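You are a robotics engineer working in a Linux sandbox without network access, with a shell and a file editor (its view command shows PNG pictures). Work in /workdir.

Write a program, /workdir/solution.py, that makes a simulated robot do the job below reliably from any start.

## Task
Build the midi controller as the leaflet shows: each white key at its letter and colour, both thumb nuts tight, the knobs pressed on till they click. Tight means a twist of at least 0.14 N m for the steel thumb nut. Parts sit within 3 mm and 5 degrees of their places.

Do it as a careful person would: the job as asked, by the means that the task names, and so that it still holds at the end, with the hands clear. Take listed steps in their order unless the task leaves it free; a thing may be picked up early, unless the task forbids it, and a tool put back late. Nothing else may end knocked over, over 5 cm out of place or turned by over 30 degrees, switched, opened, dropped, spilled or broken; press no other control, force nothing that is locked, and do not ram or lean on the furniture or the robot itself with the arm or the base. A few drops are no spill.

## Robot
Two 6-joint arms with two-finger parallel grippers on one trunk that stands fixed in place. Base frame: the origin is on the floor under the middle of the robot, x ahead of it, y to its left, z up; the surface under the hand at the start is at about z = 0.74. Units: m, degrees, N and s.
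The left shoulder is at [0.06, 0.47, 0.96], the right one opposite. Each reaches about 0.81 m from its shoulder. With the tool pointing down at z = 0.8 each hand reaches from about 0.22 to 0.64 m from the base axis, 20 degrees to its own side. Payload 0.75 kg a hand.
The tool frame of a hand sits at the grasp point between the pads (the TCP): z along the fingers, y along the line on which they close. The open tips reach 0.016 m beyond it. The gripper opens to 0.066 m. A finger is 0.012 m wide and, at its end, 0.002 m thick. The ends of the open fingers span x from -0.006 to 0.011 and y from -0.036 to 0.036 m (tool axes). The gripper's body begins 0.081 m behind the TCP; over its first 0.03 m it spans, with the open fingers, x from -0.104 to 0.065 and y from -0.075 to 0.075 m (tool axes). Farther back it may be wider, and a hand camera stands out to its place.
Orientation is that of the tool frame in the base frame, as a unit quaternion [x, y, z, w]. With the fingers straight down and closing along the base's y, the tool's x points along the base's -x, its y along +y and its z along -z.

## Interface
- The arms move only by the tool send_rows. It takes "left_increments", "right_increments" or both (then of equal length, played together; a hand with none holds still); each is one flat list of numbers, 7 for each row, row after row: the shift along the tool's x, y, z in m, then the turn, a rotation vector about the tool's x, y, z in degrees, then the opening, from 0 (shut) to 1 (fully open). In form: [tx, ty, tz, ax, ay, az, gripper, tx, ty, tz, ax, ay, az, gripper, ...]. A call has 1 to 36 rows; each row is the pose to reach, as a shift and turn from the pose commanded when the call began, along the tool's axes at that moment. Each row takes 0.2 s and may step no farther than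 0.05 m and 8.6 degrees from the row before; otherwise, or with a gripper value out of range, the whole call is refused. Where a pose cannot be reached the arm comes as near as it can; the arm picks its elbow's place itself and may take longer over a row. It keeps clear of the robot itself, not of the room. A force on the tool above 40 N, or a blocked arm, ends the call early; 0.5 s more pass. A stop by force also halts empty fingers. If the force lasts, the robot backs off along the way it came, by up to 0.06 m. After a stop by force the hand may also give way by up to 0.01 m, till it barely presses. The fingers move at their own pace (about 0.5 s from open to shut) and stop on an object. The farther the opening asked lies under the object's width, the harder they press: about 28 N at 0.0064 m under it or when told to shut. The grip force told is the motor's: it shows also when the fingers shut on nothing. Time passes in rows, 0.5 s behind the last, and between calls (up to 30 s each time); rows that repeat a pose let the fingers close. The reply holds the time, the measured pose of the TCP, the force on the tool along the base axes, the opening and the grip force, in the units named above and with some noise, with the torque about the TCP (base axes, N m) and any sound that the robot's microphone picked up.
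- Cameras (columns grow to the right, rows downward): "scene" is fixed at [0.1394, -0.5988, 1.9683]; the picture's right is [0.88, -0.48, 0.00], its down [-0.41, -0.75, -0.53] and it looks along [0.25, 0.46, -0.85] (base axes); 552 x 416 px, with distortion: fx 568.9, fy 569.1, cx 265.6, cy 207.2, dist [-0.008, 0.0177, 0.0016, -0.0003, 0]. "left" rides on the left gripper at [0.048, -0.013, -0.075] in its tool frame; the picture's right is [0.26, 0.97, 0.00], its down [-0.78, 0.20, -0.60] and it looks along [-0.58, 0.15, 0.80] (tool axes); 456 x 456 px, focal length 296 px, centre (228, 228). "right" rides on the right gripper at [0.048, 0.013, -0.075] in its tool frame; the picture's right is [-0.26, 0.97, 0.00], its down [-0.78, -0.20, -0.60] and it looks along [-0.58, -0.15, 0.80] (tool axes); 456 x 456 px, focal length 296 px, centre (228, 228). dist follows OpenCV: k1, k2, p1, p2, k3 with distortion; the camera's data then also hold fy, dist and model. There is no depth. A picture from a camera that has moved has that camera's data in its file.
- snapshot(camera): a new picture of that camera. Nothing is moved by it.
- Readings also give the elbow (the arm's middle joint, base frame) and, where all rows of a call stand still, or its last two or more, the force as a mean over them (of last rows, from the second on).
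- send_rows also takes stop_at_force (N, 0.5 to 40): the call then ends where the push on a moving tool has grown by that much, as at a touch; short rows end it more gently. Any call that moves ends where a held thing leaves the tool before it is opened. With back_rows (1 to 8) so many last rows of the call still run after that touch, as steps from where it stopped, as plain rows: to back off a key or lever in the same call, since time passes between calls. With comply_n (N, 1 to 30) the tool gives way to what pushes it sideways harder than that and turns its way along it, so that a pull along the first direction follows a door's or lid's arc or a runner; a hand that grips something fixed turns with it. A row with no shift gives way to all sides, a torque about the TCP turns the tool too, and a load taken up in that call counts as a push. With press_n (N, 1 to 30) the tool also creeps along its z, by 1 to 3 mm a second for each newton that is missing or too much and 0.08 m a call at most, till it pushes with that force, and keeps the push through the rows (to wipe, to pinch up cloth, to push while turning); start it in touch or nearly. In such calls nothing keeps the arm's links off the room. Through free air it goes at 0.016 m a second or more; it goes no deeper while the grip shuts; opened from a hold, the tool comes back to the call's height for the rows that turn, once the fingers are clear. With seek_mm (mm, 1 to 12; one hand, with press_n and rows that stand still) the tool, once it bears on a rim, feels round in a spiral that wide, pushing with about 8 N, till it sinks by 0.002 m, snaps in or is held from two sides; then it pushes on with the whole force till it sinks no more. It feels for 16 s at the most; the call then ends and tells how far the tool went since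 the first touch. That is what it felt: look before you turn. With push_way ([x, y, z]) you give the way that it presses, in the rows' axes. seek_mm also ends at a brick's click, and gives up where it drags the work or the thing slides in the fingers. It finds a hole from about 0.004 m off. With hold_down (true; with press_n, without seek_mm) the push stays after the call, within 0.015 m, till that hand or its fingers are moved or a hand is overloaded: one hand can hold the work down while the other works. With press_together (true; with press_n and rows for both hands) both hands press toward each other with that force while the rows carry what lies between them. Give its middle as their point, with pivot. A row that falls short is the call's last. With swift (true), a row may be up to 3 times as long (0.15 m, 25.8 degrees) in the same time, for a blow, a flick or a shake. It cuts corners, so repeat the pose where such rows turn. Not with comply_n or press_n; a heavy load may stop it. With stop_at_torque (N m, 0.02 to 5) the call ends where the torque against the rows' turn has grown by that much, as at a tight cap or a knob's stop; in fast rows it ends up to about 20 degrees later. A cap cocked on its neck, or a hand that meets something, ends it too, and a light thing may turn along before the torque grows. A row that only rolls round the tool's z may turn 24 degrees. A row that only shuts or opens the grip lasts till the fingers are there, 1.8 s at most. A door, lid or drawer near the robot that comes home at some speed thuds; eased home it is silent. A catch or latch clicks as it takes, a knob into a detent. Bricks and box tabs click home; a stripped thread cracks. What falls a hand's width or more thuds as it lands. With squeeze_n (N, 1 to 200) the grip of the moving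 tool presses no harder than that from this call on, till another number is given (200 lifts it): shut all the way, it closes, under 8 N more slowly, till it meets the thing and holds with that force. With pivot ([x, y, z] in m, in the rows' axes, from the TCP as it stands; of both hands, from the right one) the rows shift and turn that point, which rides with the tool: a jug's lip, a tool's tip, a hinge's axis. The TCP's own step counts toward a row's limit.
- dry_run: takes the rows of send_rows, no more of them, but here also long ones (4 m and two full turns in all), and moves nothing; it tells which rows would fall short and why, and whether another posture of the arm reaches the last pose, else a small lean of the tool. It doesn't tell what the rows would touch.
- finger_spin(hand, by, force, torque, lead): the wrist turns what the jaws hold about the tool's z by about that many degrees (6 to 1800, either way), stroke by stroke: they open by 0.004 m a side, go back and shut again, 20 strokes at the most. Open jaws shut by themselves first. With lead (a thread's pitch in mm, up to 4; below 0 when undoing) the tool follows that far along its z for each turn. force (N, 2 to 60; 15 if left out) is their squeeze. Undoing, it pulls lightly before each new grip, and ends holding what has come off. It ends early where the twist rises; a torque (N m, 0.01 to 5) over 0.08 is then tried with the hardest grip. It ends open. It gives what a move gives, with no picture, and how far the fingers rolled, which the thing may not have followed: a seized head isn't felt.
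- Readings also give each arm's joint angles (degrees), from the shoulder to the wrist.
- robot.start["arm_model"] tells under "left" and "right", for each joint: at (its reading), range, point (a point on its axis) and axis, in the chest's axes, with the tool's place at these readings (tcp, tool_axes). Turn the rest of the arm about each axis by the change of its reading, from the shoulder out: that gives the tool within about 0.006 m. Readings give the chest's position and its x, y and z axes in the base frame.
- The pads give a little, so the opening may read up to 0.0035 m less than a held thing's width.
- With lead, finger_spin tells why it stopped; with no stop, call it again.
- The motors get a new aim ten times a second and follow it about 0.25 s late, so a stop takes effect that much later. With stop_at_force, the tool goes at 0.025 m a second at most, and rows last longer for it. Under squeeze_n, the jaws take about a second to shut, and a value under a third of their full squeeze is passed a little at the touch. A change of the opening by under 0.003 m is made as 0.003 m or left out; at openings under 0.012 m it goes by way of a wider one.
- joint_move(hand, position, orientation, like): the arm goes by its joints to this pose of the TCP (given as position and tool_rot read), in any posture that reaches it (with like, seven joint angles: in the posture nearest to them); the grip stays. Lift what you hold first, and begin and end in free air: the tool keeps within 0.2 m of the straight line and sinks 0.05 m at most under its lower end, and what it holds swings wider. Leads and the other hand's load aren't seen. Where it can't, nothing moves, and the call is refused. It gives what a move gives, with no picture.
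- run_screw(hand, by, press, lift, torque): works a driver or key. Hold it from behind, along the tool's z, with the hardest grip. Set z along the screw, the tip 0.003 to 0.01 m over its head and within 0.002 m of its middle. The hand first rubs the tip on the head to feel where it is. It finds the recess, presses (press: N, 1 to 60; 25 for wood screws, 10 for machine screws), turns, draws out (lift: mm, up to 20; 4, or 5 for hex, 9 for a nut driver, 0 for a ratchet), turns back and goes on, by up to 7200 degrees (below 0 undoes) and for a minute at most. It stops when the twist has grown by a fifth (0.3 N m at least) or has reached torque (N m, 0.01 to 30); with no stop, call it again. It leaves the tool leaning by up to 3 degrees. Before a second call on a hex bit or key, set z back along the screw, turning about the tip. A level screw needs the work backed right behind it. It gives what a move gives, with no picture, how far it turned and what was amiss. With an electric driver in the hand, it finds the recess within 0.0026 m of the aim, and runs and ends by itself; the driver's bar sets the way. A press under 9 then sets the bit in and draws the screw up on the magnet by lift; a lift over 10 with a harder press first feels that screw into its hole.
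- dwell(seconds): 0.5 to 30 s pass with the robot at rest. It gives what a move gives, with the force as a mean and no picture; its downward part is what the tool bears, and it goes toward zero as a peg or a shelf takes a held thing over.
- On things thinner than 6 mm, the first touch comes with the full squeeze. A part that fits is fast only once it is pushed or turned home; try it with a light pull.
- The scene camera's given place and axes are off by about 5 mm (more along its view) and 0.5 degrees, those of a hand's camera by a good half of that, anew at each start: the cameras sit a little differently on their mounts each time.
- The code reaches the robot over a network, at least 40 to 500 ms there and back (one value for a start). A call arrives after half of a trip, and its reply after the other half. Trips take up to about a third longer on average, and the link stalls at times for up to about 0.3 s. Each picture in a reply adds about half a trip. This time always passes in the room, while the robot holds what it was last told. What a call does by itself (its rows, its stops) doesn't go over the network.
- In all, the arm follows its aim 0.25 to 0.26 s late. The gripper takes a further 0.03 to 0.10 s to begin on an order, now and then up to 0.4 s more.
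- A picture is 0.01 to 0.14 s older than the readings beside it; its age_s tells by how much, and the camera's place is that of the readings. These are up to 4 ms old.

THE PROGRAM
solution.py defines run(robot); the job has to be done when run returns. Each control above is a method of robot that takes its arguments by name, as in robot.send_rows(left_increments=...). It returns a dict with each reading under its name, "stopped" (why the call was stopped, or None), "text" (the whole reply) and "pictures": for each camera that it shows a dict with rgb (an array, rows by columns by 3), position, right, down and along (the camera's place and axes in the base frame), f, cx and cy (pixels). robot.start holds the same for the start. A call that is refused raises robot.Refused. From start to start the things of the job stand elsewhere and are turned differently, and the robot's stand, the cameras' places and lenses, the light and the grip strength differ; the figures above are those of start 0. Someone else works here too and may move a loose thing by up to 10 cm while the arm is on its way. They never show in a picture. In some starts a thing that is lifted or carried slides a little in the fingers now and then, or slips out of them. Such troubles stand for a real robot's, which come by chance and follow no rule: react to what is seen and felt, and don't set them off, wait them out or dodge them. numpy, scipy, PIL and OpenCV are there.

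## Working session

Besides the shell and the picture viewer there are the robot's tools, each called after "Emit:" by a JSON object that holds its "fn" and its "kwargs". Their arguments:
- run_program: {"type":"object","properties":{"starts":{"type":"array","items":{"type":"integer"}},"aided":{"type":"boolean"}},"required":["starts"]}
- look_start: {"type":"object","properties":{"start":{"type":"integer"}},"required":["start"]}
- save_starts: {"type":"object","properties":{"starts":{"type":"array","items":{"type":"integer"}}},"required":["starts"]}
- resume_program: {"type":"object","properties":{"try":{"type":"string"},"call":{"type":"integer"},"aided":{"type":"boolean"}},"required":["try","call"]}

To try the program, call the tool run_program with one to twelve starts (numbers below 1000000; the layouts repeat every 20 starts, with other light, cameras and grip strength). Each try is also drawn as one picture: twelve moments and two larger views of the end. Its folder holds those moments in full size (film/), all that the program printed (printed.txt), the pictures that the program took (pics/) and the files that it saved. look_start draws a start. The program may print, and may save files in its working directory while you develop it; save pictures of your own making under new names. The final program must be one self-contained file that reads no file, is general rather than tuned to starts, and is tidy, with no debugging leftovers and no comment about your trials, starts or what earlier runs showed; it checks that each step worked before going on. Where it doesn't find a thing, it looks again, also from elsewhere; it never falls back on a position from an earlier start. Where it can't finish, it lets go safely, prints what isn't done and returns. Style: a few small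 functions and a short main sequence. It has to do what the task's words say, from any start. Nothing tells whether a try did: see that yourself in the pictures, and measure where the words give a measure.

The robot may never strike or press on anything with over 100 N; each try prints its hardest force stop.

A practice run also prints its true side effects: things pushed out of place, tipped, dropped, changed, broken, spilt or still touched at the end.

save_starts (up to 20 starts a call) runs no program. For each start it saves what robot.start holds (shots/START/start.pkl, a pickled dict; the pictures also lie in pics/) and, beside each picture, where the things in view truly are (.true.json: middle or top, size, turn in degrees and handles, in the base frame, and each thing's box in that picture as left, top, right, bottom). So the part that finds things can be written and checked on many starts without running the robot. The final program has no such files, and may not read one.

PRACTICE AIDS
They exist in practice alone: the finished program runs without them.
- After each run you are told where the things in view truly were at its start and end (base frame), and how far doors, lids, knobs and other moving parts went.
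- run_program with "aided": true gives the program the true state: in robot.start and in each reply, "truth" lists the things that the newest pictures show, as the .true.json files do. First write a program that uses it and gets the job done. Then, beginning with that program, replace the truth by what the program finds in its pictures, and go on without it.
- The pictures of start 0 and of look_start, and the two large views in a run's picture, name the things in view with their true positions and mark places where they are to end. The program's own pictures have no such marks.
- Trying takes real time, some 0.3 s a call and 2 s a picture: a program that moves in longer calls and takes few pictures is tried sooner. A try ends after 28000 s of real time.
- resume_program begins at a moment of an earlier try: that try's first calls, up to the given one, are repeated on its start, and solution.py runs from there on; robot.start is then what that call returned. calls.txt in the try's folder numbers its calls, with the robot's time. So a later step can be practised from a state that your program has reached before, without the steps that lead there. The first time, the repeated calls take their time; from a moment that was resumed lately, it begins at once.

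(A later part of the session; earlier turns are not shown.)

```bash
cd /workdir; cat src/e_arm.py src/f_find.py
```

```text
# ---------------------------------------------------------------- the arms

# How far the joints' zero points, the camera's mount and the arm's base may be from their nominal values.
ERROR_SPREAD = np.array([0.01, 1, 1, 4, 2, 3, 2, 2, 5, 0.3, 0.3, 0.3, 30, 30, 2, 0.5, 0.5, 6])
JOINT_LOW, JOINT_HIGH = np.array([-120, -60, -30, -85, 8, -170]), np.array([120, 100, 150, 85, 118, 170])
FULL_OPENING, FULL_STRETCH = 66.0, 601.0
STIFFNESS = np.array([1.4, 1.4, 1.4, 2.5, 2.5, 2.5])  # N m for each degree that a joint is off its aim


class Stuck(Exception):
    """The job cannot go on."""


class Mishap(Exception):
    """A step did not go as planned."""


def vector(values):
    return [float(v) for v in np.ravel(values)]


def reading_pose(reply, side):
    return pose(Rotation.from_quat(reply[side + '_tool_rot']).as_matrix(), np.array(reply[side + '_position']) * 1000)


def camera_pose(picture):
    axes = np.array([picture['right'], picture['down'], picture['along']]).T
    return pose(Rotation.from_matrix(axes).as_matrix(), np.array(picture['position']) * 1000)


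def friction(q):
    """Where the joints come to rest against their aims: a droop under gravity, give or take the friction."""
    out = (UPPER * np.sin(np.radians(q[1] + CRANK)) + FORE * np.sin(np.radians(q[1] + q[2]))) / 580
    return np.array([0, 1.35 * out, 0.4, 0, 0, 0]), np.array([0.3, 0.3 + 0.5 * out, 0.35, 0.1, 0.1, 0.25])


class Arm:
    """One arm. Poses are true ones: the readings are corrected by what calibration has found."""

    def __init__(self, robot, side):
        self.robot, self.side = robot, side
        self.nominal_mount = shift(48.2, 12.75 * SIGN[side], -74.6) @ turn('z', 14.85 * SIGN[side] - 90) @ turn('x', 36.68) @ turn('z', 180)
        self.camera_bias = (camera_pose(robot.start['pictures'][side]) - reading_pose(robot.start, side) @ self.nominal_mount)[:3, 3]
        self.base, self.mount, self.zero = self.corrections(np.zeros(18))
        self.margin, self.mat_colour = 14, np.array([85.0, 90.0, 73.0])
        self.grip, self.parked = FULL_OPENING, False
        self.held = self.gripped = self.in_hand = self.width = None
        self.note(robot.start, lost=True)

    def corrections(self, error):
        at = pose(at=shoulder(self.side))
        return at @ step(error[12:]) @ inv(at), self.nominal_mount @ step(error[6:12]), error[:6]

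    def note(self, reply, lost=False):
        self.reply, read = reply, reading_pose(reply, self.side)
        self.q = inverse(self.side, read)
        self.opening = reply[self.side + '_gripper_width'] * 1000
        self.force = np.array(reply[self.side + '_contact_force'])
        trace(self, 'reply', self.q)  # DEV
        if lost or reply.get('stopped'):
            self.commanded, self.planned, self.synced = read, self.q, False
        if reply.get('stopped') and not lost:
            raise Mishap(reply['stopped'])

    def tool(self, q=None):
        return self.base @ forward(self.side, (self.q if q is None else q) + self.zero)

    def joints(self, T):
        return inverse(self.side, inv(self.base) @ T) - self.zero

    def reaches(self, T, spare=0):
        q, T = self.joints(T), inv(self.base) @ T
        return (stretch(self.side, T) < FULL_STRETCH - spare and (q > JOINT_LOW).all() and (q < JOINT_HIGH).all()
                and (T[0, 3] > 400 or not TRUNK.contains(apply(T, hand_shape(30).skin), 8).any()))

    def send(self, aims, **options):
        """Plays joint aims as rows."""
        for k in range(0, len(aims), 16):
            poses = [forward(self.side, q) for q in aims[k:k + 16]]
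            rows = [np.r_[gap(self.commanded, T) / (1000, 1000, 1000, 1, 1, 1), self.grip / FULL_OPENING] for T in poses]
            self.commanded = poses[-1]
            self.note(self.robot.send_rows(**{self.side + '_increments': vector(rows)}, **options))

    def aim(self, q):
        """The aim that brings the joints to q from where they were last headed, against droop and friction."""
        droop, drag = friction(q)
        moved = q - self.planned
        self.planned = q
        aim = q - droop + drag * np.sign(moved) * (abs(moved) > 0.02)
        aim[2] = max(aim[2], CRANK + 9)
        return aim

    def follow(self, path, rest=0, **options):
        """Goes through the joint positions of path, in rows short enough for the robot, and stands for rest rows."""
        aims, last = [], inverse(self.side, self.commanded)
        for q in path:
            aim = self.aim(q)
            d = gap(forward(self.side, last), forward(self.side, aim))
            n = int(max(norm(d[:3]) / 42, norm(d[3:]) / 7.8)) + 1
            aims += [last + (aim - last) * (i + 1) / n for i in range(n)]
            last = aim
        self.send(aims + [last] * rest, **options)

        self.grip = min(opening, FULL_OPENING)
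        self.follow([], rest=3)

    def glide(self, T):
        """One joint move to T, which is steadier than rows and makes the commanded pose known again."""
        self.commanded = forward(self.side, self.aim(self.joints(T)))
        self.synced = True
        self.note(self.robot.joint_move(hand=self.side, position=vector(self.commanded[:3, 3] / 1000), like=self.reply[self.side + '_joint angles'],
                                        orientation=vector(Rotation.from_matrix(self.commanded[:3, :3]).as_quat())))

    def settle(self, goal, points, tolerance):
        """Comes down on goal from a short run-up till these points of the tool are over their places. Returns the aim for that."""
        aim = goal
        for attempt in range(12):
            self.glide(self.tool(self.joints(shift(z=12) @ aim) + (0.6, 0, 0, 0, 0, 0)))
            self.glide(aim)
            miss = apply(self.tool(), points) - apply(goal, points)
            if norm(miss * (1, 1, 0.3)).max() < tolerance * (1 + attempt / 10):
                break
            aim = aim @ step(gap(self.tool(), goal) * (0.5 if attempt else 0.9))
        log('settle', attempt, miss.ravel())  # DEV
        return shift(z=-miss[:, 2].mean()) @ aim

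    def line(self, goal, stride=15, start=None):
        start = self.tool(self.planned) if start is None else start
        d = gap(start, goal)
        n = int(max(norm(d[:3]) / stride, norm(d[3:]) / 6)) + 1
        return [self.joints(start @ step(d * (i + 1) / n)) for i in range(n)]

    def raised(self, T, floor):
        """T, lifted till the hand and what it holds are above floor, and drawn in if that is out of reach."""
        points = HAND_POINTS if self.held is None else np.r_[HAND_POINTS, apply(self.in_hand, self.held.corners)]
        T = shift(z=max(0, floor - apply(T, points)[:, 2].min())) @ T
        inward = unit((shoulder(self.side) - T[:3, 3] + HAND * T[:3, 2]) * (1, 1, 0))
        return pose(at=inward * 1.1 * max(0, stretch(self.side, inv(self.base) @ T) - FULL_STRETCH)) @ T

    def travel(self, goal, floor=MAT_Z + 85):
        """Goes up, over at a height that clears the kit, and down to goal."""
        self.parked = False
        if not self.synced:
            self.follow(self.line(self.raised(self.tool(), floor), 30))
            self.glide(self.tool(self.planned))
        start, end = self.raised(self.tool(self.planned), floor), self.raised(goal, floor)
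        a, b = self.joints(start), self.joints(end)
        n = int(abs((b - a) / (3.5, 4, 5, 7, 7, 7.3)).max()) + 1
        over = [self.joints(self.raised(self.tool(a + (b - a) * (i + 1) / n), floor)) for i in range(n)]
        self.follow(self.line(start, 30) + over + self.line(goal, 25, end), rest=2)

    def rise(self, height):
        self.follow(self.line(shift(z=height) @ self.tool(), 8, self.tool()))

    def push(self, T, force):
        """Aims so far beyond T that the soft joints press straight down there with this force."""
        q = self.joints(T)
        levers = np.array([self.tool(q + dq)[2, 3] - T[2, 3] for dq in np.eye(6)]) * 0.18 / np.pi
        self.follow(np.linspace(self.planned, q - force * levers / STIFFNESS, 4)[1:], rest=2)

    def take(self, part, in_hand):
        self.held, self.width, self.gripped, self.in_hand = part, self.opening, in_hand, in_hand

    def empty(self):
        """Whether the fingers have lost what they held."""
        return abs(self.opening - self.width) > 3.6

    def park(self):
        if not self.parked:
            self.travel(shift(230, -430 * SIGN[self.side], 930) @ DOWN, MAT_Z + 120)
        self.parked = True

    def look(self):
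        picture = self.robot.snapshot(camera=self.side)['pictures'][self.side]
        q = inverse(self.side, pose(at=-self.camera_bias) @ camera_pose(picture) @ inv(self.nominal_mount))
        view = View(picture['rgb'], self.tool(q) @ self.mount, finger_mask(self.mount, self.opening, self.margin))
        view.q, view.tool, view.arm = q, self.tool(q), self
        trace(self, 'look', q)  # DEV
        return view


@functools.cache
def hand_shape(opening):
    s = Shape()
    for side in (-1, 1):
        def slab(x0, x1, thickness, z):
            return lifted(rect(x0, x1, side * opening / 2, side * (opening / 2 + thickness)), z)
        s.hull(np.r_[slab(-2.8, 7.5, 2, 16.5), slab(-24, 20.6, 28, -45)])
        s.hull(np.r_[slab(-24, 28, 28, -45), slab(-32, 32, 42, -81)])
    s.block(rect(-104, 65, -75, 75), -130, -81)
    s.block(rect(30, 68, -35, 35), -90, -73)
    return s


def trunk_shape():
    s = Shape()
    s.block(rect(0, 172, -700, 700), 700, 832)
    for side in SIGN:
        s.block(circle(*shoulder(side)[:2], 112, 8), 830, 870)
    return s


TRUNK = trunk_shape()
HAND_POINTS = np.array([(x, y, -81) for x in (-104, 65) for y in (-75, 75)] + [(x, y, 16) for x in (-3, 8) for y in (-35, 35)])


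def viewpoints(arm, target, distance, floor, rolls=range(0, 360, 30)):
    """Poses that show target where the fingers leave the picture free, each with its look's slant from the vertical."""
    ray = arm.mount[:3, :3] @ unit((0, -0.3, 1))
    upright = pose(Rotation.align_vectors([(0, 0, 1)], [ray])[0].as_matrix()) @ pose(at=-arm.mount[:3, 3] - distance * ray)
    found = []
    for slant, azimuth in [(0, 0)] + list(itertools.product((10, 20, 30, 40, 50), range(0, 360, 20))):
        lean = pose(at=target) @ turn('z', azimuth) @ turn('y', slant) @ turn('z', -azimuth)
        for roll in rolls:
            T = lean @ turn('z', roll) @ DOWN @ upright
            if apply(T, HAND_POINTS)[:, 2].min() > floor and arm.reaches(T, 11):
                found.append((slant, T))
    return found


# ---------------------------------------------------------------- finding things

# Hues against the mat: log(red / green) and log(blue / green).
HUES = {'mat': (0, 0), 'grey': (0.12, 0.11), 'wood': (0.32, -0.29), 'cheek': (0.38, -0.05), 'felt': (1.3, 0.15),
        'blue': (-0.16, 0.32), 'orange': (0.72, -1.05), 'green': (-0.7, -0.6)}
CELL = 2.0
GRID = np.dstack(np.meshgrid(np.arange(180, 800, CELL), np.arange(-700, 700, CELL), indexing='ij'))


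def tint(view):
    """The picture as two hues and a brightness, all against the mat's colour."""
    if view.tints is None:
        logs = np.log((cv2.GaussianBlur(view.rgb, (0, 0), 1.0) + 4) / (view.arm.mat_colour + 4))
        view.tints = np.dstack([logs[..., 0] - logs[..., 1], logs[..., 2] - logs[..., 1], logs.mean(2)]).astype(np.float32)
    return view.tints


def colour_masks(tints):
    nearest = norm(tints[..., None, :2] - np.array(list(HUES.values()), np.float32)).argmin(-1)
    masks = {name: nearest == k for k, name in enumerate(HUES)}
    masks['bare'] = masks['mat'] | masks['wood'] | masks['cheek']
    masks['mat'] = masks['mat'] & (tints[..., 2] > -0.7)
    masks['white'] = masks['grey'] & (tints[..., 2] > 0.2)
    masks['dark'] = masks['grey'] & (tints[..., 2] < 0.1) | (tints[..., 2] < -0.85)
    masks['black'] = masks['dark'] | masks['grey'] & (tints[..., 2] < 0.85)
    masks['strip'] = masks['grey'] & (tints[..., 2] > -0.4) | masks['green']
    masks['table'] = (masks['wood'] | masks['cheek']) & (tints[..., 2] > -0.7)
    masks['steel'] = masks['grey'] & (tints[..., 2] > -1.1)
    masks['orange'] = masks['orange'] | (tints[..., 0] > 0.45) & (tints[..., 1] < -0.45)
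    return masks


def floor_plan(views, z):
    """Colour masks of the table from above at height z, each spot from the view that shows it most steeply."""
    points = lifted(GRID.reshape(-1, 2), z)
    tints, best = np.zeros((len(points), 3), np.float32), np.full(len(points), 0.55)
    for view in views:
        steep = unit(view.camera[:3, 3] - points)[:, 2] * view.shows(points)
        uv = pixel(apply(inv(view.camera), points)).reshape(GRID.shape)
        better = steep > best
        tints[better], best[better] = view.colours(uv, tint(view)).reshape(-1, 3)[better], steep[better]
    seen = (best > 0.55).reshape(GRID.shape[:2])
    return {name: mask & seen for name, mask in colour_masks(tints.reshape(seen.shape + (3,))).items()} | {'seen': seen}


def stencil(length, width, yaw):
    r = int(np.hypot(length, width) / 2 / CELL) + 6
    x, y = np.meshgrid(*[np.arange(-r, r + 1) * CELL] * 2, indexing='ij')
    c, s = np.cos(np.radians(yaw)), np.sin(np.radians(yaw))
    return np.maximum(abs(c * x + s * y) - length / 2, abs(c * y - s * x) - width / 2)


def bars(mask, clutter, length, width, count):
    """Level poses of the patches in mask that look most like a bar of that size without clutter round it, best first."""
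    best, angle = np.zeros(mask.shape, np.float32), np.zeros(mask.shape)
    for yaw in np.arange(0, 180, np.clip(600 / length, 4, 45)):
        outside = stencil(length, width, yaw)
        core, rim = outside <= 0, (outside > 5) & (outside < 12)
        score = cv2.filter2D(mask.astype(np.float32), -1, core / core.sum()) - cv2.filter2D(clutter.astype(np.float32), -1, rim / rim.sum())
        angle[score > best] = yaw
        best = np.maximum(best, score)
    found = []
    while len(found) < count and best.max() > 0.2:
        i = np.unravel_index(best.argmax(), best.shape)
        found.append(shift(*GRID[i]) @ turn('z', angle[i]))
        local = abs((GRID - GRID[i]) @ found[-1][:2, :2])
        best[(local[..., 0] < 0.6 * length + 4) & (local[..., 1] < 0.6 * width + 6)] = 0
    return found


def best_views(views, points, others, count):
    """The views that show these points best: whole, near and from above."""
    def worth(view):
        to = view.camera[:3, 3] - points.mean(0)
        return view.shows(points, others).mean() ** 2 * (0.3 + unit(to)[2]) / norm(to)
    near = [(worth(view), k) for k, view in enumerate(views) if norm(view.camera[:3, 3] - points.mean(0)) < 480]
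    return [views[k] for value, k in sorted(near, reverse=True)[:count] if value > 0.25 * max(near)[0] > 0]


def tints_at(views, points, others):
    found = [view.colours(pixel(apply(inv(view.camera), points))[None], tint(view))[0][view.shows(points, others)] for view in views]
    return np.vstack(found)


def colour_match(part, T, views, others):
    """How well the colours agree with the part at T, from 0 to 1; a white key's label has to be its own."""
    tints = tints_at(views, apply(T, part.inside), others)
    if not len(tints):
        return 0
    match = min(1, colour_masks(tints)['grey' if part.kind == 'white' else part.colour].mean() / (0.4 if part.kind == 'nut' else 0.75))
    around = apply(T, part.middle + (part.corners - part.middle) * (1 + 18 / np.ptp(part.corners, axis=0)))
    around = tints_at(views, lifted(np.r_[around, (around + np.roll(around, 1, 0)) / 2][:, :2], around[:, 2].min() + 9), [*others, (part.shape, T)])
    if len(around) > 10:
        match *= min(1, colour_masks(around)['bare'].mean() / 0.45)
    if part.kind == 'strip':
        board = tints_at(views, apply(T, [(x, y, 2) for x in range(-85, 86, 10) for y in (-8.7, 8.7)]), others)
        match *= len(board) and np.mean(board[:, 0] < -0.15) > 0.3
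    if part.kind == 'white':
        match *= np.percentile(tints[:, 2], 75) > 0.2
        label = tints_at(views, apply(T, [(x, y, 15) for x in (-61, -58, -55) for y in (-4.4, 4.4)]), others) if T[2, 2] > 0.7 else ()
        if len(label) > 2:
            hue = unit(np.median(label[:, :2], 0) - HUES['grey'])
            match *= 1 if hue @ unit(np.subtract(WHITE_KEYS[part.name[:-4]][1], HUES['grey'])) > 0.87 else 0.3
    return match


def refine(part, views, T, others, span=8, swing=8):
    """Fits the part near T. The result's score tells how surely it is there."""
    views = best_views(views, apply(T, part.inside), others, 3)
    if not views:
        return Fit(T)
    T = slide(views[0], part.shape, T, span, 0.1 if part.round else swing, others)
    found = fit(views, part.shape, T, T, (8, 8, 8, 12, 6 + 6 * part.round, 8), others, (7, 4, 3, 2))
    found.score = found.share * min(1, found.count / 40) * colour_match(part, found.T, views, others)
    return found


def resting(part, rest, ground):
    """The part turned by rest, with its middle over the origin and its lowest point at height ground."""
    return shift(*-apply(rest, part.middle)[:2], ground - apply(rest, part.corners)[:, 2].min()) @ rest


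def identify(part, views, spots, others, ground):
    """The best fit of the part at these level spots. An unusual way of lying has to fit clearly better."""
    best = Fit(None)
    for rests, odds in RESTS[part.round]:
        if best.score > 0.85 * odds:
            break
        for spot, rest in itertools.product(spots, rests):
            for yaw in (0,) if part.round and abs(rest[2, 2]) > 0.99 else (0, 180):
                found = refine(part, views, spot @ turn('z', yaw) @ resting(part, rest, ground[tuple(cells(spot[:2, 3]))]), others)
                found.score *= odds
                best = max(best, found, key=lambda f: f.score)
    return best


def search(part, views, plan, others, ground):
    """The best fit of the part on the table. Behind the mat, among the things that are no part of the kit, it has to fit better."""
    vacant = heights(others, 3) == 0
    mask = plan[part.colour] & vacant & (cv2.dilate(ground, np.ones((5, 5))) > 0)
    clutter = ~plan['bare'] & vacant & ((ground > 0) | ~plan['dark'])
    back = apply(inv(others[0][1]), lifted(GRID.reshape(-1, 2), MAT_Z))[:, 0].reshape(ground.shape) > 170
    length, width, _ = np.ptp(part.corners, axis=0) * {'nut': 0.7, 'white': (1, 0.75, 1), 'strip': (1, 0.75, 1)}.get(part.kind, (1, 1.1, 1))
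    best = Fit(None)
    for zone, odds in ((~back, 1), (back, 0.7)):
        if best.score < 0.85 * odds:
            spots = bars(mask & zone, clutter, length, width, 10 if part.kind == 'white' else 6)
            found = identify(part, views, spots, others, np.maximum(ground, TABLE_Z))
            found.score *= odds
            best = max(best, found, key=lambda f: f.score)
    return best


def cells(points):
    return np.clip(((points[..., :2] - GRID[0, 0]) / CELL).round().astype(int), 0, np.array(GRID.shape[:2]) - 1)


def heights(things, margin=0):
    """The tops of these (shape, pose) pairs on the plan's grid; zero where there is none."""
    top = np.zeros(GRID.shape[:2], np.float32)
    blocks = [apply(T, corners) for shape, T in things for corners in shape.corners]
    for corners in sorted(blocks, key=lambda corners: corners[:, 2].max()):
        hull = cv2.convexHull(cells(corners)[:, ::-1].astype(np.int32))
        cv2.fillConvexPoly(top, hull, float(corners[:, 2].max()))
        if margin:
            cv2.polylines(top, [hull], True, float(corners[:, 2].max()), int(2 * margin / CELL))
    return top


def ground_plan(views):
    """Heights of the table and the mat on the plan's grid; zero where there is no table."""
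    def solid(name, z):
        return cv2.morphologyEx(floor_plan(views, z)[name].astype(np.uint8), cv2.MORPH_OPEN, np.ones((5, 5), np.uint8))
    labels, stats = cv2.connectedComponentsWithStats(cv2.dilate(solid('mat', MAT_Z), np.ones((3, 3), np.uint8)))[1:3]
    large = np.isin(labels, 1 + np.flatnonzero(stats[1:, cv2.CC_STAT_AREA] > 0.2 * stats[1:, cv2.CC_STAT_AREA].max()))
    box = cv2.boxPoints(cv2.minAreaRect(np.argwhere(large)[:, ::-1].astype(np.int32))).round().astype(np.int32)
    mat = cv2.fillConvexPoly(np.zeros(large.shape, np.uint8), box, 1)
    table = cv2.morphologyEx(solid('table', TABLE_Z) | mat, cv2.MORPH_CLOSE, np.ones((21, 21), np.uint8))
    return np.where(mat, MAT_Z, table * TABLE_Z).astype(np.float32)


def spot_case(view, shape=CASE):
    """Finds the case in one picture by a wooden cheek, wherever it stands and however the camera is off."""
    def attempt(T, depth):
        T = pose(at=depth * unit(T[:3, 3] - view.camera[:3, 3])) @ T
        return fit([view], shape, slide(view, shape, T, 26, 9), T, (30, 30, 25, 8, 8, 8), (), (14, 8, 5, 3, 2))
    cheek, fits = floor_plan([view], MAT_Z + 32)['cheek'], [Fit(None)]
    starts = [shift(z=MAT_Z) @ bar @ turn('z', yaw) @ shift(4.5, STUD_Y * side)
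              for bar in bars(cheek, cheek, 165, 26, 3) for yaw in (0, 180) for side in (-1, 1)]
    for _ in range(3):
        for depth, T in itertools.product((0, 35, -30), starts):
            fits.append(attempt(T, depth))
            if fits[-1].share > 0.75 and fits[-1].count > 150:
                return fits[-1]
        fits = sorted((found for found in fits if found.count > 150), key=lambda found: -found.share)
        starts = [found.T @ shift(y=y) for found in fits[:3] for y in (0, -PITCH, PITCH)]
    return fits[0] if fits and fits[0].share > 0.66 else None


# ---------------------------------------------------------------- calibration


def solve_errors(arm, sightings, case):
    def misses(error):
        base, mount, zero = arm.corrections(error)
        return np.r_[np.hstack([weight @ gap(seen, inv(base @ forward(arm.side, q + zero) @ mount) @ case)
                                for q, seen, weight in sightings]), error / ERROR_SPREAD]
    solved = least_squares(misses, np.zeros(18), loss='soft_l1', f_scale=2, x_scale=ERROR_SPREAD)
    arm.base, arm.mount, arm.zero = arm.corrections(solved.x)
    arm.error = solved.x  # DEV
    return np.sqrt(np.mean(solved.fun ** 2))


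def sighting(view, found):
    spread = np.linalg.inv(found.info + 1e-3 * np.eye(6)) + np.diag([0.1, 0.1, 0.1, 0.03, 0.03, 0.03]) ** 2
    return view.q, inv(view.camera) @ found.T, np.linalg.cholesky(np.linalg.inv(spread)).T


def mat_colour(view, case):
    """The mat's colour: its brightness beside the case, and its hue as it follows from the case's grey hinge bed."""
    def median(points):
        return np.median(view.colours(pixel(apply(inv(view.camera) @ case, points))[None])[0][view.shows(apply(case, points))], axis=0)
    ring = median(lifted([(x, y) for x in range(-115, 111, 10) for y in range(-135, 136, 10) if abs(x + 5) > 95 or abs(y) > 130], 0))
    bed = (median(lifted([(54, y) for y in range(-85, 86, 2)], 19.4)) + 4) / np.exp([HUES['grey'][0], 0, HUES['grey'][1]])
    return bed / bed.mean() * (ring.mean() + 4) - 4


def first_sight(arm):
    for x, y in ((510, 30), (510, -100), (510, 200), (380, 30), (510, 380), (380, 250)):
        poses = viewpoints(arm, (x, -y * SIGN[arm.side], MAT_Z), 340, MAT_Z + 150, rolls=(0,))
        if poses:
            arm.travel(min(poses, key=lambda p: p[0])[1], MAT_Z + 150)
            view = arm.look()
            found = spot_case(view)
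            if found:
                return view, found
    raise Stuck('the case is not to be seen')


def calibrate(arm, case=None):
    """Looks at the case with the wrist in many postures and solves for the arm's errors. Returns the case's pose."""
    view, found = first_sight(arm)
    if case is None:
        case = shift(*found.T[:2, 3], MAT_Z) @ turn('z', heading(found.T))
    sightings, colours = [sighting(view, found)], []
    solve_errors(arm, sightings, case)
    for k, roll in enumerate((0, 35, 70, 105, 60, 10, -35, -70, -110, -150, -175, -190)):
        poses = viewpoints(arm, case[:3, 3] + (0, 0, 20), (250, 215)[k % 2], MAT_Z + 100, rolls=(-roll * SIGN[arm.side],))
        if not poses:
            continue
        arm.travel(min(poses, key=lambda p: p[0] / 100 + p[1][:2, 2] @ (np.cos(2.4 * k), np.sin(2.4 * k)))[1], MAT_Z + 100)
        view = arm.look()
        found = fit([view], CASE, slide(view, CASE, case, 20 if len(sightings) < 5 else 8, 4), case, (20, 20, 20, 4, 4, 4), (), (12, 6, 3, 2))
        if found.share < 0.65:
            found = spot_case(view) or found
        log(k, arm.q.round(), round(found.share, 2), int(found.count), gap(case, found.T).round(1))  # DEV
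        if found.share > 0.65 and found.count > 150:
            sightings.append(sighting(view, found))
            colours.append(mat_colour(view, found.T))
            misfit = solve_errors(arm, sightings[len(sightings) > 3:], case)
    log('calibrated', len(sightings), round(misfit, 2), arm.error.round(1))  # DEV
    arm.mat_colour, arm.margin = np.nanmedian(colours, 0), 6
    return case


def look_down(arm, target, distance=280, rolls=(0,)):
    """A picture of target from as straight above as the arm can get, if it can."""
    poses = viewpoints(arm, target, distance, MAT_Z + distance / 2, rolls)
    if not poses:
        return []
    arm.grip = 0 if arm.held else FULL_OPENING
    arm.travel(min(poses, key=lambda p: p[0] + max(0, p[1][0, 3] - 520))[1], MAT_Z + distance / 2)
    return [arm.look()]


def survey(arm, home, offset=0):
    """Pictures of the arm's half of the table."""
    spots = [(x, y) for x, way in ((30, 1), (-110, -1), (-240, 1)) for y in (20, 230, 440)[::way]]
    return [view for x, y in spots for view in look_down(arm, home[:3, 3] + (x + offset, -(y + 1.5 * offset) * SIGN[arm.side], 0))]
```

```bash
cd /workdir; cat src/g_bench.py src/h_hands.py
```

```text
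# ---------------------------------------------------------------- what is known of the table


class Bench:
    def __init__(self, robot):
        self.robot, self.arms, self.parts = robot, [Arm(robot, side) for side in SIGN], kit()
        self.case = self.home = self.ground = None
        self.bare = np.zeros(GRID.shape[:2], bool)

    def others(self, part=None):
        """The case with what is in it, then the parts that lie about, all but this part."""
        parts = [p for p in self.parts if p is not part and all(p is not arm.held for arm in self.arms)]
        return [(assembly(tuple(p for p in parts if p.seated)), self.case)] + [(p.shape, p.T) for p in parts if not p.seated and p.T is not None]

    def clear(self, shape, T, part=None, margin=1.0):
        """Whether the shape at T keeps off the ground and off everything but part."""
        skin = apply(T, shape.skin)
        ground = np.min([self.ground[tuple(cells(skin[:, :2] + doubt).T)] for doubt in circle(0, 0, 10, 4)], axis=0)
        return ((skin[:, 2] > ground + margin).all()
                and not any(shape.touches(other, inv(T) @ at, margin) for other, at in self.others(part)))

    def partner(self, arm):
        return self.arms[1 - self.arms.index(arm)]

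    def use(self, arm):
        self.partner(arm).park()
        return arm

    def nearest_arm(self, point):
        return self.use(min(self.arms, key=lambda arm: norm(apply(arm.base, shoulder(arm.side)) - point)))

    def map(self, views):
        """The plan of the table in these views; notes where it is bare."""
        plan = floor_plan(views, MAT_Z + 10)
        bare = np.where(self.ground == MAT_Z, plan['mat'], plan['table'] & (self.ground > 0))
        self.bare = np.where(plan['seen'], bare, self.bare)
        return plan

    def vacate(self, part):
        """Notes as bare the place that the part leaves, unless it lay on something."""
        corners = apply(part.T, part.corners)
        if corners[:, 2].min() < MAT_Z + 4:
            self.bare |= heights([(part.shape, part.T)], 8) > 0

    def spot(self, part, views, plan):
        found = search(part, views, plan, self.others(part), self.ground)
        log('spot', part.name, round(found.score, 2), None if found.T is None else (found.T[:3, 3], found.T[:3, 2]))  # DEV
        part.T = levelled(part, found.T) if found.score > 0.45 else None

    def survey(self, offset=0):
        """Looks over the whole table for all the parts that are not in the case."""
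        views = []
        for arm in self.arms:
            if self.home is None or arm.margin > 6:
                self.case = self.home = calibrate(self.use(arm), self.home)
            views += survey(self.use(arm), self.home, offset)
        if self.ground is None:
            self.ground = ground_plan(views)
        plan = self.map(views)
        loose = [part for part in self.parts if not part.seated]
        for part in loose:
            part.T = None
        for part in sorted(loose, key=lambda part: -np.ptp(part.corners, axis=0)[0]):
            self.spot(part, views, plan)
        save('survey%d' % offset, dict(case=self.case, views=[pack(v) for v in views]))  # DEV

    def find(self, part):
        """Looks for the part again: near where it was, then all over the table."""
        if part.T is not None:
            last = np.r_[part.T[:2, 3], MAT_Z]
            arm = self.nearest_arm(last)
            views = look_down(arm, last + (20, 0, 0), 300) + look_down(arm, last - (60, 0, 0), 260)
            self.spot(part, views, self.map(views))
        for offset in (25, -25):
            if part.T is None:
                self.survey(offset)
        if part.T is None:
            raise Stuck(f'the {part.name} is not to be found')


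# ---------------------------------------------------------------- choosing grips


def strain(stretches, spare=14):
    """The cost of reaching this far, with so much of the arm's length kept for corrections."""
    return np.where(stretches < FULL_STRETCH - spare, np.maximum(stretches - 545, 0) ** 2 / 1500, np.inf)


def stance(bench, arm, part, tool, width, T, drop=0, spare=14):
    """The best way to have the tool (in the part's frame) on the part at T, or up to drop over it: the cost and the part's pose."""
    def cost(U):
        return strain(stretch(arm.side, inv(arm.base) @ U), spare) + 8 * U[2, 1] ** 2 + (arm.joints(U)[5] / 400) ** 2
    ways = [(cost(T @ S @ tool), T @ S) for S in part.turns if (T @ S @ tool)[2, 2] < -0.55]
    for price, way in sorted(ways, key=lambda way: way[0]):
        if price < 8 and arm.reaches(way @ tool):
            for z in np.arange(0, drop + 0.1, 1.0):
                if bench.clear(hand_shape(round(width + 7)), shift(z=z) @ way @ tool, part):
                    return price + 0.05 * z, shift(z=z) @ way
    return np.inf, None


def holds(bench, part, T, drop=0):
    """The cost of each arm and grip that can hold the part at T."""
    costs = {(arm, grip): stance(bench, arm, part, grip.T, grip.width, T, drop)[0] + grip.cost / 2 for arm in bench.arms for grip in part.grips}
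    return {hold: cost for hold, cost in costs.items() if np.isfinite(cost)}


def free_spots(bench, part, rest):
    """Poses in which the part, turned by rest, would lie on bare, even ground with room round it."""
    taken, (length, width, _) = heights(bench.others(part), 2) > 0, np.ptp(part.corners, axis=0)
    bare = cv2.morphologyEx(bench.bare.astype(np.uint8), cv2.MORPH_CLOSE, np.ones((2, 2), np.uint8)) > 0
    if part.T is not None and apply(part.T, part.corners)[:, 2].min() < MAT_Z + 4:
        bare |= heights([(part.shape, part.T)], 4) > 0
    spots, margin = [], 4 if rest[2, 2] > 0.9 else 25
    for yaw, z in itertools.product(range(0, 360, 15 if not part.round else 360 if rest[2, 2] > 0.9 else 45), (MAT_Z, TABLE_Z)):
        room, foot = stencil(length, width + 8, yaw) < 5, stencil(0.7 * length + 2 * margin, width + 2 * margin, yaw) < 0
        free = cv2.erode((~taken & (bare | (bench.ground < z))).astype(np.uint8), room.astype(np.uint8), borderValue=0)
        free &= cv2.erode((bench.ground == z).astype(np.uint8), foot.astype(np.uint8), borderValue=0)
        free &= cv2.erode((bench.ground <= z).astype(np.uint8), room.astype(np.uint8))
        lying = turn('z', yaw) @ resting(part, rest, z)
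        spots += [shift(x, y) @ lying for x, y in GRID[::4, ::4][free[::4, ::4] > 0]]
    return np.array(spots).reshape(-1, 4, 4)


def reach_costs(part, spots, options):
    """For each spot, what each of the options (arm and grip, with a cost of its own) would cost there, going by reach alone."""
    costs = np.full((len(spots), len(options)), np.inf)
    for k, ((arm, grip), cost) in enumerate(options.items()):
        for tool in (S @ grip.T for S in part.turns):
            if (spots[0] @ tool)[2, 2] < -0.55 and abs(spots[0] @ tool)[2, 1] < 0.2:
                stretches = norm(spots[:, :3] @ tool @ (0, 0, -HAND, 1) - apply(arm.base, shoulder(arm.side)))
                costs[:, k] = np.minimum(costs[:, k], cost + strain(stretches + 2))
    return costs


def stopover(bench, part, stages, liking, rest=np.eye(4)):
    """A free spot that suits one hold of each stage, and the hold of the first stage for it."""
    spots = free_spots(bench, part, rest)
    if not len(spots) or not all(stages):
        return None
    costs = [reach_costs(part, spots, options) for options in stages]
    total = sum(c.min(1) for c in costs) + liking(spots[:, :3, 3])
    for radius in range(18, 120, 2):
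        k = total.argmin()
        if not np.isfinite(total[k]):
            break
        chosen = [next((hold for hold in (list(options)[i] for i in np.argsort(c[k])[:40] if np.isfinite(c[k, i]))
                        if stance(bench, hold[0], part, hold[1].T, hold[1].width + 4, spots[k])[1] is not None), None)
                  for options, c in zip(stages, costs)]
        if all(chosen):
            return *chosen[0], spots[k]
        total[(norm(spots[:, :3, 3] - spots[k, :3, 3]) < radius) & (spots[:, :3, 1] @ spots[k, :3, 1] > 0.93)] = np.inf
    return None


def lay_down(bench, part, takes):
    """A move that lays a round part on its side where a hand can then stand it up."""
    onward = {(arm, grip): grip.cost for arm in bench.arms for grip in part.grips if grip.upright}
    return stopover(bench, part, [takes, onward], lambda at: norm(at[:, :2] - (370, 0)) / 100, turn('y', 90))


def meeting(bench, giver, part, tool, width):
    """A pose of the part in the air where the other hand can take it by its top from the giver, and that hand's grip."""
    taker = bench.partner(giver)
    for grip in sorted((grip for grip in part.grips if grip.upright), key=lambda grip: abs(grip.T[:3, 2] @ tool[:3, 2]) + grip.cost / 4):
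        other, a, b = grip.T, tool[:3, 2], grip.T[:3, 2]
        if abs(a @ b) < 0.45 and not hand_shape(round(width)).touches(hand_shape(round(grip.width + 7)), inv(tool) @ other, 7):
            turned = pose(Rotation.align_vectors([(0, 0, -1), (0, SIGN[giver.side], 0)], [a + b, a - b])[0].as_matrix())
            T = shift(350, 0, MAT_Z + 100) @ turned @ pose(at=-(tool + other)[:3, 3] / 2)
            T = shift(z=max(0, MAT_Z + 75 - apply(T, part.corners)[:, 2].min())) @ T
            if giver.reaches(T @ tool, 10) and taker.reaches(T @ other, 10):
                return T, other, grip.width
    return None


def plan_move(bench, part):
    """The next move on the part's way to its seat: the arm, the grip and the goal, which is the seat, a spot on the table
    where it changes grips, or the other hand."""
    takes = holds(bench, part, part.T)
    puts = {hold: cost for hold, cost in holds(bench, part, bench.case @ part.seat, part.drop).items() if hold[1].upright}
    if not puts:
        raise Stuck(f'the place of the {part.name} is out of reach')
    for slack in (1, np.inf) if part.round else (np.inf,):
        good = {hold: cost for hold, cost in puts.items() if cost < min(puts.values()) + slack}
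        direct = [hold for hold in takes if hold in good]
        if direct:
            return *min(direct, key=lambda hold: takes[hold] + good[hold]), 'seat'
        move = stopover(bench, part, [takes, good], lambda at: norm(at - bench.case[:3, 3]) / 200)
        if move:
            return move
    if part.round:
        return lay_down(bench, part, takes)
    return next(((arm, grip, 'hand') for arm, grip in sorted(takes, key=takes.get) if meeting(bench, arm, part, grip.T, grip.width)), None)


def plan_aside(bench, part, case):
    """The move that takes the part to one side of the table, if possible to where it is handy for the case at that pose."""
    def liking(at):
        return abs(abs(at[:, 1]) - 370) / 40 + abs(at[:, 0] - 420) / 100
    takes = holds(bench, part, part.T)
    return stopover(bench, part, [takes, holds(bench, part, case @ part.seat)], liking) or stopover(bench, part, [takes], liking)
# ---------------------------------------------------------------- taking and placing

PADS = shift(2.4, 0, 12)
HELD_SPREAD = np.array([2, 0.4, 2, 0.7, 3, 0.5])
TIPS = [(2.4, -10, 16.5), (2.4, 10, 16.5)]


def above(tool, height):
    """The tool raised by height, in the plane between its fingers."""
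    return tool @ pose(at=height * unit(tool[2, :3] * (1, 0, 1)))


def behind(tool, distance):
    return tool @ shift(z=-distance)


def vantage(goal):
    """A pose from which the camera shows what the fingers would have at goal."""
    return behind(above(goal, 40), 30)


def see_case(bench, views, part=None):
    """Corrects the case's pose by views of it. Returns whether it was there."""
    (shape, T), *others = bench.others(part)
    view = views[-1]
    if part is not None:
        others.append((part.shape, view.tool @ view.arm.in_hand if part is view.arm.held else part.T))
    level, best = shift(*T[:2, 3], MAT_Z) @ turn('z', heading(T)), Fit(None)
    for span in (0, 12):
        if best.share < 0.65:
            start = slide(view, shape, level, span, 4, others) if span else level
            best = max(best, fit(views, shape, start, level, (5, 5, 1.5, 0.4, 0.4, 2), others, (10, 5, 3, 2)), key=lambda f: f.share)
    log('  case', round(best.share, 2), int(best.count), None if best.T is None else (gap(T, best.T), round(best.T[2, 3] - MAT_Z, 1)))  # DEV
    if best.share > 0.42 and best.count > 25:
        bench.case = best.T
    return bench.case is best.T


def see_pin(bench, view, part):
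    """Shifts the case so that the stud or shaft for the held part is just where the view shows it."""
    tip, held = bench.case @ part.seat @ shift(z=part.entry), [(part.shape, view.tool @ view.arm.in_hand)]
    fits = [fit([view], PINS[part.kind], tip @ shift(x, y), tip, (2, 2, 0.05, 0.05, 0.05, 0.05), held, (4, 3, 2)) for x, y in circle(0, 0, 1, 4)]
    found = max(fits, key=lambda found: found.share)
    log('  pin', round(found.share, 2), int(found.count), gap(tip, found.T)[:2])  # DEV
    if found.share > 0.5:
        bench.case = pose(at=(found.T - tip)[:3, 3]) @ bench.case


def locate_case(bench, arm, part=None):
    """Looks for the case from above."""
    for dy in (0, 100, -100):
        for view in look_down(arm, bench.case[:3, 3] + (0, dy, 0), 300):
            if see_case(bench, [view], part):
                return
            bench.case = getattr(spot_case(view, bench.others(part)[0][0]), 'T', bench.case)
            if see_case(bench, [view], part):
                return
    raise Stuck('the case is not to be seen')


def see_held(view):
    """Corrects the pose of the held part, which the pads leave free to slide and to pivot between them."""
    arm, best = view.arm, Fit(None)
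    if arm.empty():
        raise Mishap(f'the {arm.held.name} is no longer in the fingers')
    for slip in sorted(itertools.product((0, -5, 5), (0, -5, 5), (0, -7, 7)), key=norm):
        start = view.tool @ PADS @ shift(slip[0], 0, slip[1]) @ turn('y', slip[2]) @ inv(PADS) @ arm.gripped
        found = fit([view], arm.held.shape, start, start, HELD_SPREAD, (), (8, 5, 3, 2), inv(arm.gripped) @ PADS)
        found.score = found.share - 0.025 * norm(slip)
        best = max(best, found, key=lambda f: f.score)
        if best.share > 0.62:
            break
    if best.share > 0.4:
        arm.in_hand = inv(view.tool) @ best.T
    moved = gap(PADS, arm.in_hand @ inv(arm.gripped) @ PADS)
    log('  held', round(best.share, 2), int(best.count), moved, 'w', round(arm.opening, 1))  # DEV
    if norm(moved / HELD_SPREAD) > 2:
        arm.gripped = arm.in_hand
    return view.tool @ arm.in_hand


def levelled(part, T):
    """T without the slight roll or lean that a fit leaves in a thing which lies flat."""
    middle = pose(at=apply(T, part.middle))
    if part.round:
        lean = np.degrees(np.arccos(T[2, 2].clip(-1, 1)))
        flat = 90 * round(lean / 90)
        lean = flat if abs(lean - flat) < 17 else lean
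        return middle @ turn('z', np.degrees(np.arctan2(T[1, 2], T[0, 2]))) @ turn('y', lean) @ pose(at=-part.middle)
    now = T[:3, min((1, 2), key=lambda k: abs(T[2, k]))]
    if abs(now[2]) > 0.1:
        return T
    return middle @ pose(Rotation.align_vectors([now * (1, 1, 0)], [now])[0].as_matrix()) @ inv(middle) @ T


def see_part(bench, view, part):
    """Fits the part near where it is thought to be."""
    others = bench.others(part)
    spread = ((6, 6, 2, 3, 2) if part.T[2, 2] > 0.7 else (5, 5, 5, 5, 5)) + (0.01 if part.round else 6,)
    fits = [fit([view], part.shape, T, part.T, spread, others, (8, 4, 3, 2)) for T in (part.T, slide(view, part.shape, part.T, 8, 0.1 if part.round else 6, others))]
    found = max(fits, key=lambda found: found.share)
    found.score = found.share * min(1, found.count / 15) * colour_match(part, found.T, [view], others)
    log('  part', part.name, round(found.score, 2), round(found.share, 2), int(found.count), gap(part.T, found.T))  # DEV
    return found


def close_on(arm, goal, width, way=above):
    """Brings the fingers round something of this width at goal and shuts them."""
    arm.grip = width + 7
    arm.follow(arm.line(way(goal, 32)), rest=1)
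    arm.glide(way(arm.settle(way(goal, 16), TIPS, 1.2), -16))
    arm.set_grip(0)
    log('  grip', round(arm.opening, 1), gap(goal, arm.tool()))  # DEV
    if abs(arm.opening - width) > 3.6:
        arm.set_grip(width + 7)
        arm.follow(arm.line(way(goal, 32)))
        raise Mishap('the fingers missed')


def pinched(arm, T, tool):
    """Where in the hand a part is that lay at T and was to be gripped by tool: the jaws centre it, but leave the rest."""
    return PADS @ inv(tool @ PADS @ step(gap(tool @ PADS, inv(T) @ arm.tool() @ PADS) * (1, 0, 1, 0, 1, 0)))


def fetch(bench, arm, part, grip):
    part.T = stance(bench, arm, part, grip.T, grip.width, part.T)[1]
    arm.grip = FULL_OPENING
    arm.travel(vantage(part.T @ grip.T))
    view = arm.look()
    found = see_part(bench, view, part)
    shot(view, [(part.shape, found.T)], 'fetch ' + part.name)  # DEV
    if found.score < 0.35:
        raise Mishap(f'the {part.name} is not where it was')
    part.T = min((levelled(part, found.T) @ S for S in part.turns), key=lambda T: norm(gap(part.T, T)[3:]))
    close_on(arm, shift(z=-2 * (part.kind == 'strip')) @ part.T @ grip.T, grip.width)
    arm.take(part, pinched(arm, part.T, grip.T))
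    bench.vacate(part)
    arm.rise(35)


def let_go(arm, way=above):
    """Opens the fingers a little and takes them away to where the camera shows the part."""
    tool, arm.held = arm.tool(), None
    arm.set_grip(arm.opening + 7)
    arm.glide(way(tool, 20))
    arm.grip = FULL_OPENING
    arm.follow(arm.line(behind(way(tool, 40), 30)), rest=2)


def set_down(bench, arm, spot):
    part = arm.held
    spot = stance(bench, arm, part, inv(arm.in_hand), arm.width, spot, 6, 0)[1]
    if spot is None:
        raise Mishap(f'the {part.name} cannot be put down as it is held')
    arm.travel(shift(z=35) @ spot @ inv(arm.in_hand))
    see_held(arm.look())
    arm.glide(shift(z=-8.5) @ arm.settle(shift(z=8) @ spot @ inv(arm.in_hand), TIPS, 2.5))
    part.T = spot
    let_go(arm)
    view = arm.look()
    found = see_part(bench, view, part)
    shot(view, [(part.shape, found.T)], 'down ' + part.name)  # DEV
    if found.score < 0.45:
        raise Mishap(f'the {part.name} is not where it was put')
    part.T = levelled(part, found.T)


def hand_over(bench, giver):
    """Passes the held part to the other hand, which takes it by its top."""
    part, taker = giver.held, bench.partner(giver)
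    plan = meeting(bench, giver, part, inv(giver.in_hand), giver.width)
    if plan is None:
        raise Stuck(f'there is no way to put the {part.name} down')
    T, tool, width = plan
    giver.travel(T @ inv(giver.in_hand), MAT_Z + 70)
    T = see_held(giver.look())
    taker.grip = width + 25
    taker.travel(behind(T @ tool, 55), MAT_Z + 70)
    view, hand = taker.look(), [(hand_shape(round(giver.width)), giver.tool())]
    found = max((fit([view], part.shape, T @ shift(x, y), T, (4, 4, 3, 2, 2, 2), hand) for x in (0, -5, 5) for y in (0, -4, 4)), key=lambda f: f.share)
    log('  handover', round(found.share, 2), int(found.count), gap(T, found.T))  # DEV
    shot(view, [(part.shape, found.T)], 'hand ' + part.name)  # DEV
    T = found.T if found.share > 0.5 else T
    close_on(taker, T @ tool, width, behind)
    taker.take(part, pinched(taker, T, tool))
    let_go(giver, behind)
    giver.park()


def way_in(bench, arm, part):
    """The part's poses in the case's frame from just over its pins down to where it is let go."""
    end = stance(bench, arm, part, inv(arm.in_hand), arm.width, bench.case @ part.seat, part.drop + 3, 0)[1]
    if end is None:
        raise Mishap(f'the {part.name} cannot be put in as it is held')
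    end = inv(bench.case) @ end
    seat = shift(z=part.seat[2, 3] - end[2, 3]) @ end
    end = shift(z=max(end[2, 3] - seat[2, 3], part.proud - 1)) @ seat
    if part.kind != 'strip':
        return [shift(z=part.entry + z) @ seat for z in (2.5, -2.5)] + [end]
    low = min((-1, 1), key=lambda s: stretch(arm.side, bench.case @ seat @ turn('y', 12 * s) @ inv(arm.in_hand)))
    ways = [[seat @ shift(0.5 * s * (tilt > 5), 0, z + 94 * np.sin(np.radians(tilt))) @ turn('y', tilt * s)
             for tilt, z in ((12, 16), (12, 3), (9, 2), (6, 2), (3, 2))] + [end] for s in (low, -low)]
    return next((way for way in ways if bench.clear(hand_shape(round(arm.width)), bench.case @ way[1] @ inv(arm.in_hand), part)), ways[0])


def lower_in(bench, arm, part, offset):
    """Lines the held part up over its seat and lowers it. Returns whether it went down."""
    over = bench.case @ way_in(bench, arm, part)[0] @ inv(arm.in_hand)
    arm.travel(behind(over, 35) if part.round else shift(z=22) @ over, MAT_Z + 75)
    for again in (False,) if part.round else (False, True):
        view = arm.look()
        see_held(view)
        if not see_case(bench, [view], part):
            shot(view, [bench.others(part)[0], (part.shape, view.tool @ arm.in_hand)], 'LOST ' + part.name)  # DEV
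            locate_case(bench, arm, part)
            return False
        if part.round:
            see_pin(bench, view, part)
        way = [bench.case @ shift(*offset) @ T for T in way_in(bench, arm, part)]
        holes = apply(arm.in_hand, part.holes)
        miss = apply(view.tool, holes) - apply(way[0], part.holes)
        log('  miss', miss.ravel())  # DEV
        shot(view, [bench.others(part)[0], (part.shape, view.tool @ arm.in_hand)] + ([(PINS[part.kind], bench.case @ part.seat @ shift(z=part.entry))] if part.round else []), 'hover ' + part.name)  # DEV
        if not again or norm(miss * (1, 1, 0.3)).max() > 0.7:
            aim = arm.settle(way[0] @ inv(arm.in_hand), holes, 0.55)
    trim = aim @ arm.in_hand @ inv(way[0])
    for T in way[1:]:
        arm.glide(pose(at=apply(trim, way[0][:3, 3]) - way[0][:3, 3]) @ pose(trim[:3, :3] @ T[:3, :3], T[:3, 3]) @ inv(arm.in_hand))
        log('  sink', (apply(arm.tool(), holes) - apply(T, part.holes)).ravel(), arm.force)  # DEV
    view = arm.look()
    miss = apply(see_held(view), part.holes) - apply(way[-1], part.holes)
    log('  end', miss.ravel(), 'drop', (inv(bench.case) @ way[-1])[2, 3] - part.seat[2, 3])  # DEV
    shot(view, [bench.others(part)[0], (part.shape, view.tool @ arm.in_hand)], 'end ' + part.name)  # DEV
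    return miss[:, 2].max() < 4.5 - part.proud / 5


def install(bench, arm):
    part = arm.held
    for offset in [(0, 0), (0, 0), *circle(0, 0, 1.2, 6)[[3, 0, 2, 5, 4, 1]]][:8 if part.round else 4]:
        if lower_in(bench, arm, part, offset):
            break
        arm.rise(15)
    else:
        raise Mishap(f'the {part.name} does not go down')
    part.T = arm.tool() @ arm.in_hand
    let_go(arm)
    inspect(bench, arm, part)


def inspect(bench, arm, part):
    """Sees whether the part is in its seat, and else where it is."""
    views = [arm.look()]
    for again in (False, True):
        if again:
            views += look_down(arm, apply(part.T, part.middle), 190)
        see_case(bench, views[-1:], part)
        seat = bench.case @ part.seat
        start = seat @ shift(z=part.proud)
        play = 1.5 if part.kind == 'strip' else 0.7
        found = fit(views[-1:], part.shape, start, start, (0.7, play, 5, 1.5, 0.5 if part.round else 3, 0.5), bench.others(part), (8, 5, 3, 2))
        miss = apply(inv(seat) @ found.T, part.holes) - part.holes
        part.seated = found.share > 0.5 and found.count > 12 and abs(miss[:, :2]).max() < 2.2 and miss[:, 2].max() < 2.5 + part.proud
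        log('  seated', part.seated, round(found.share, 2), int(found.count), miss.ravel())  # DEV
        shot(views[-1], [bench.others(part)[0], (part.shape, found.T)], 'in ' + part.name)  # DEV
        if part.seated:
            part.T = found.T
            return
    fits = [refine(part, views, T, bench.others(part)) for T in (part.T, found.T)]
    part.T = max(fits, key=lambda found: found.score).T
    log('  lies', [round(found.score, 2) for found in fits], gap(seat, part.T))  # DEV
```

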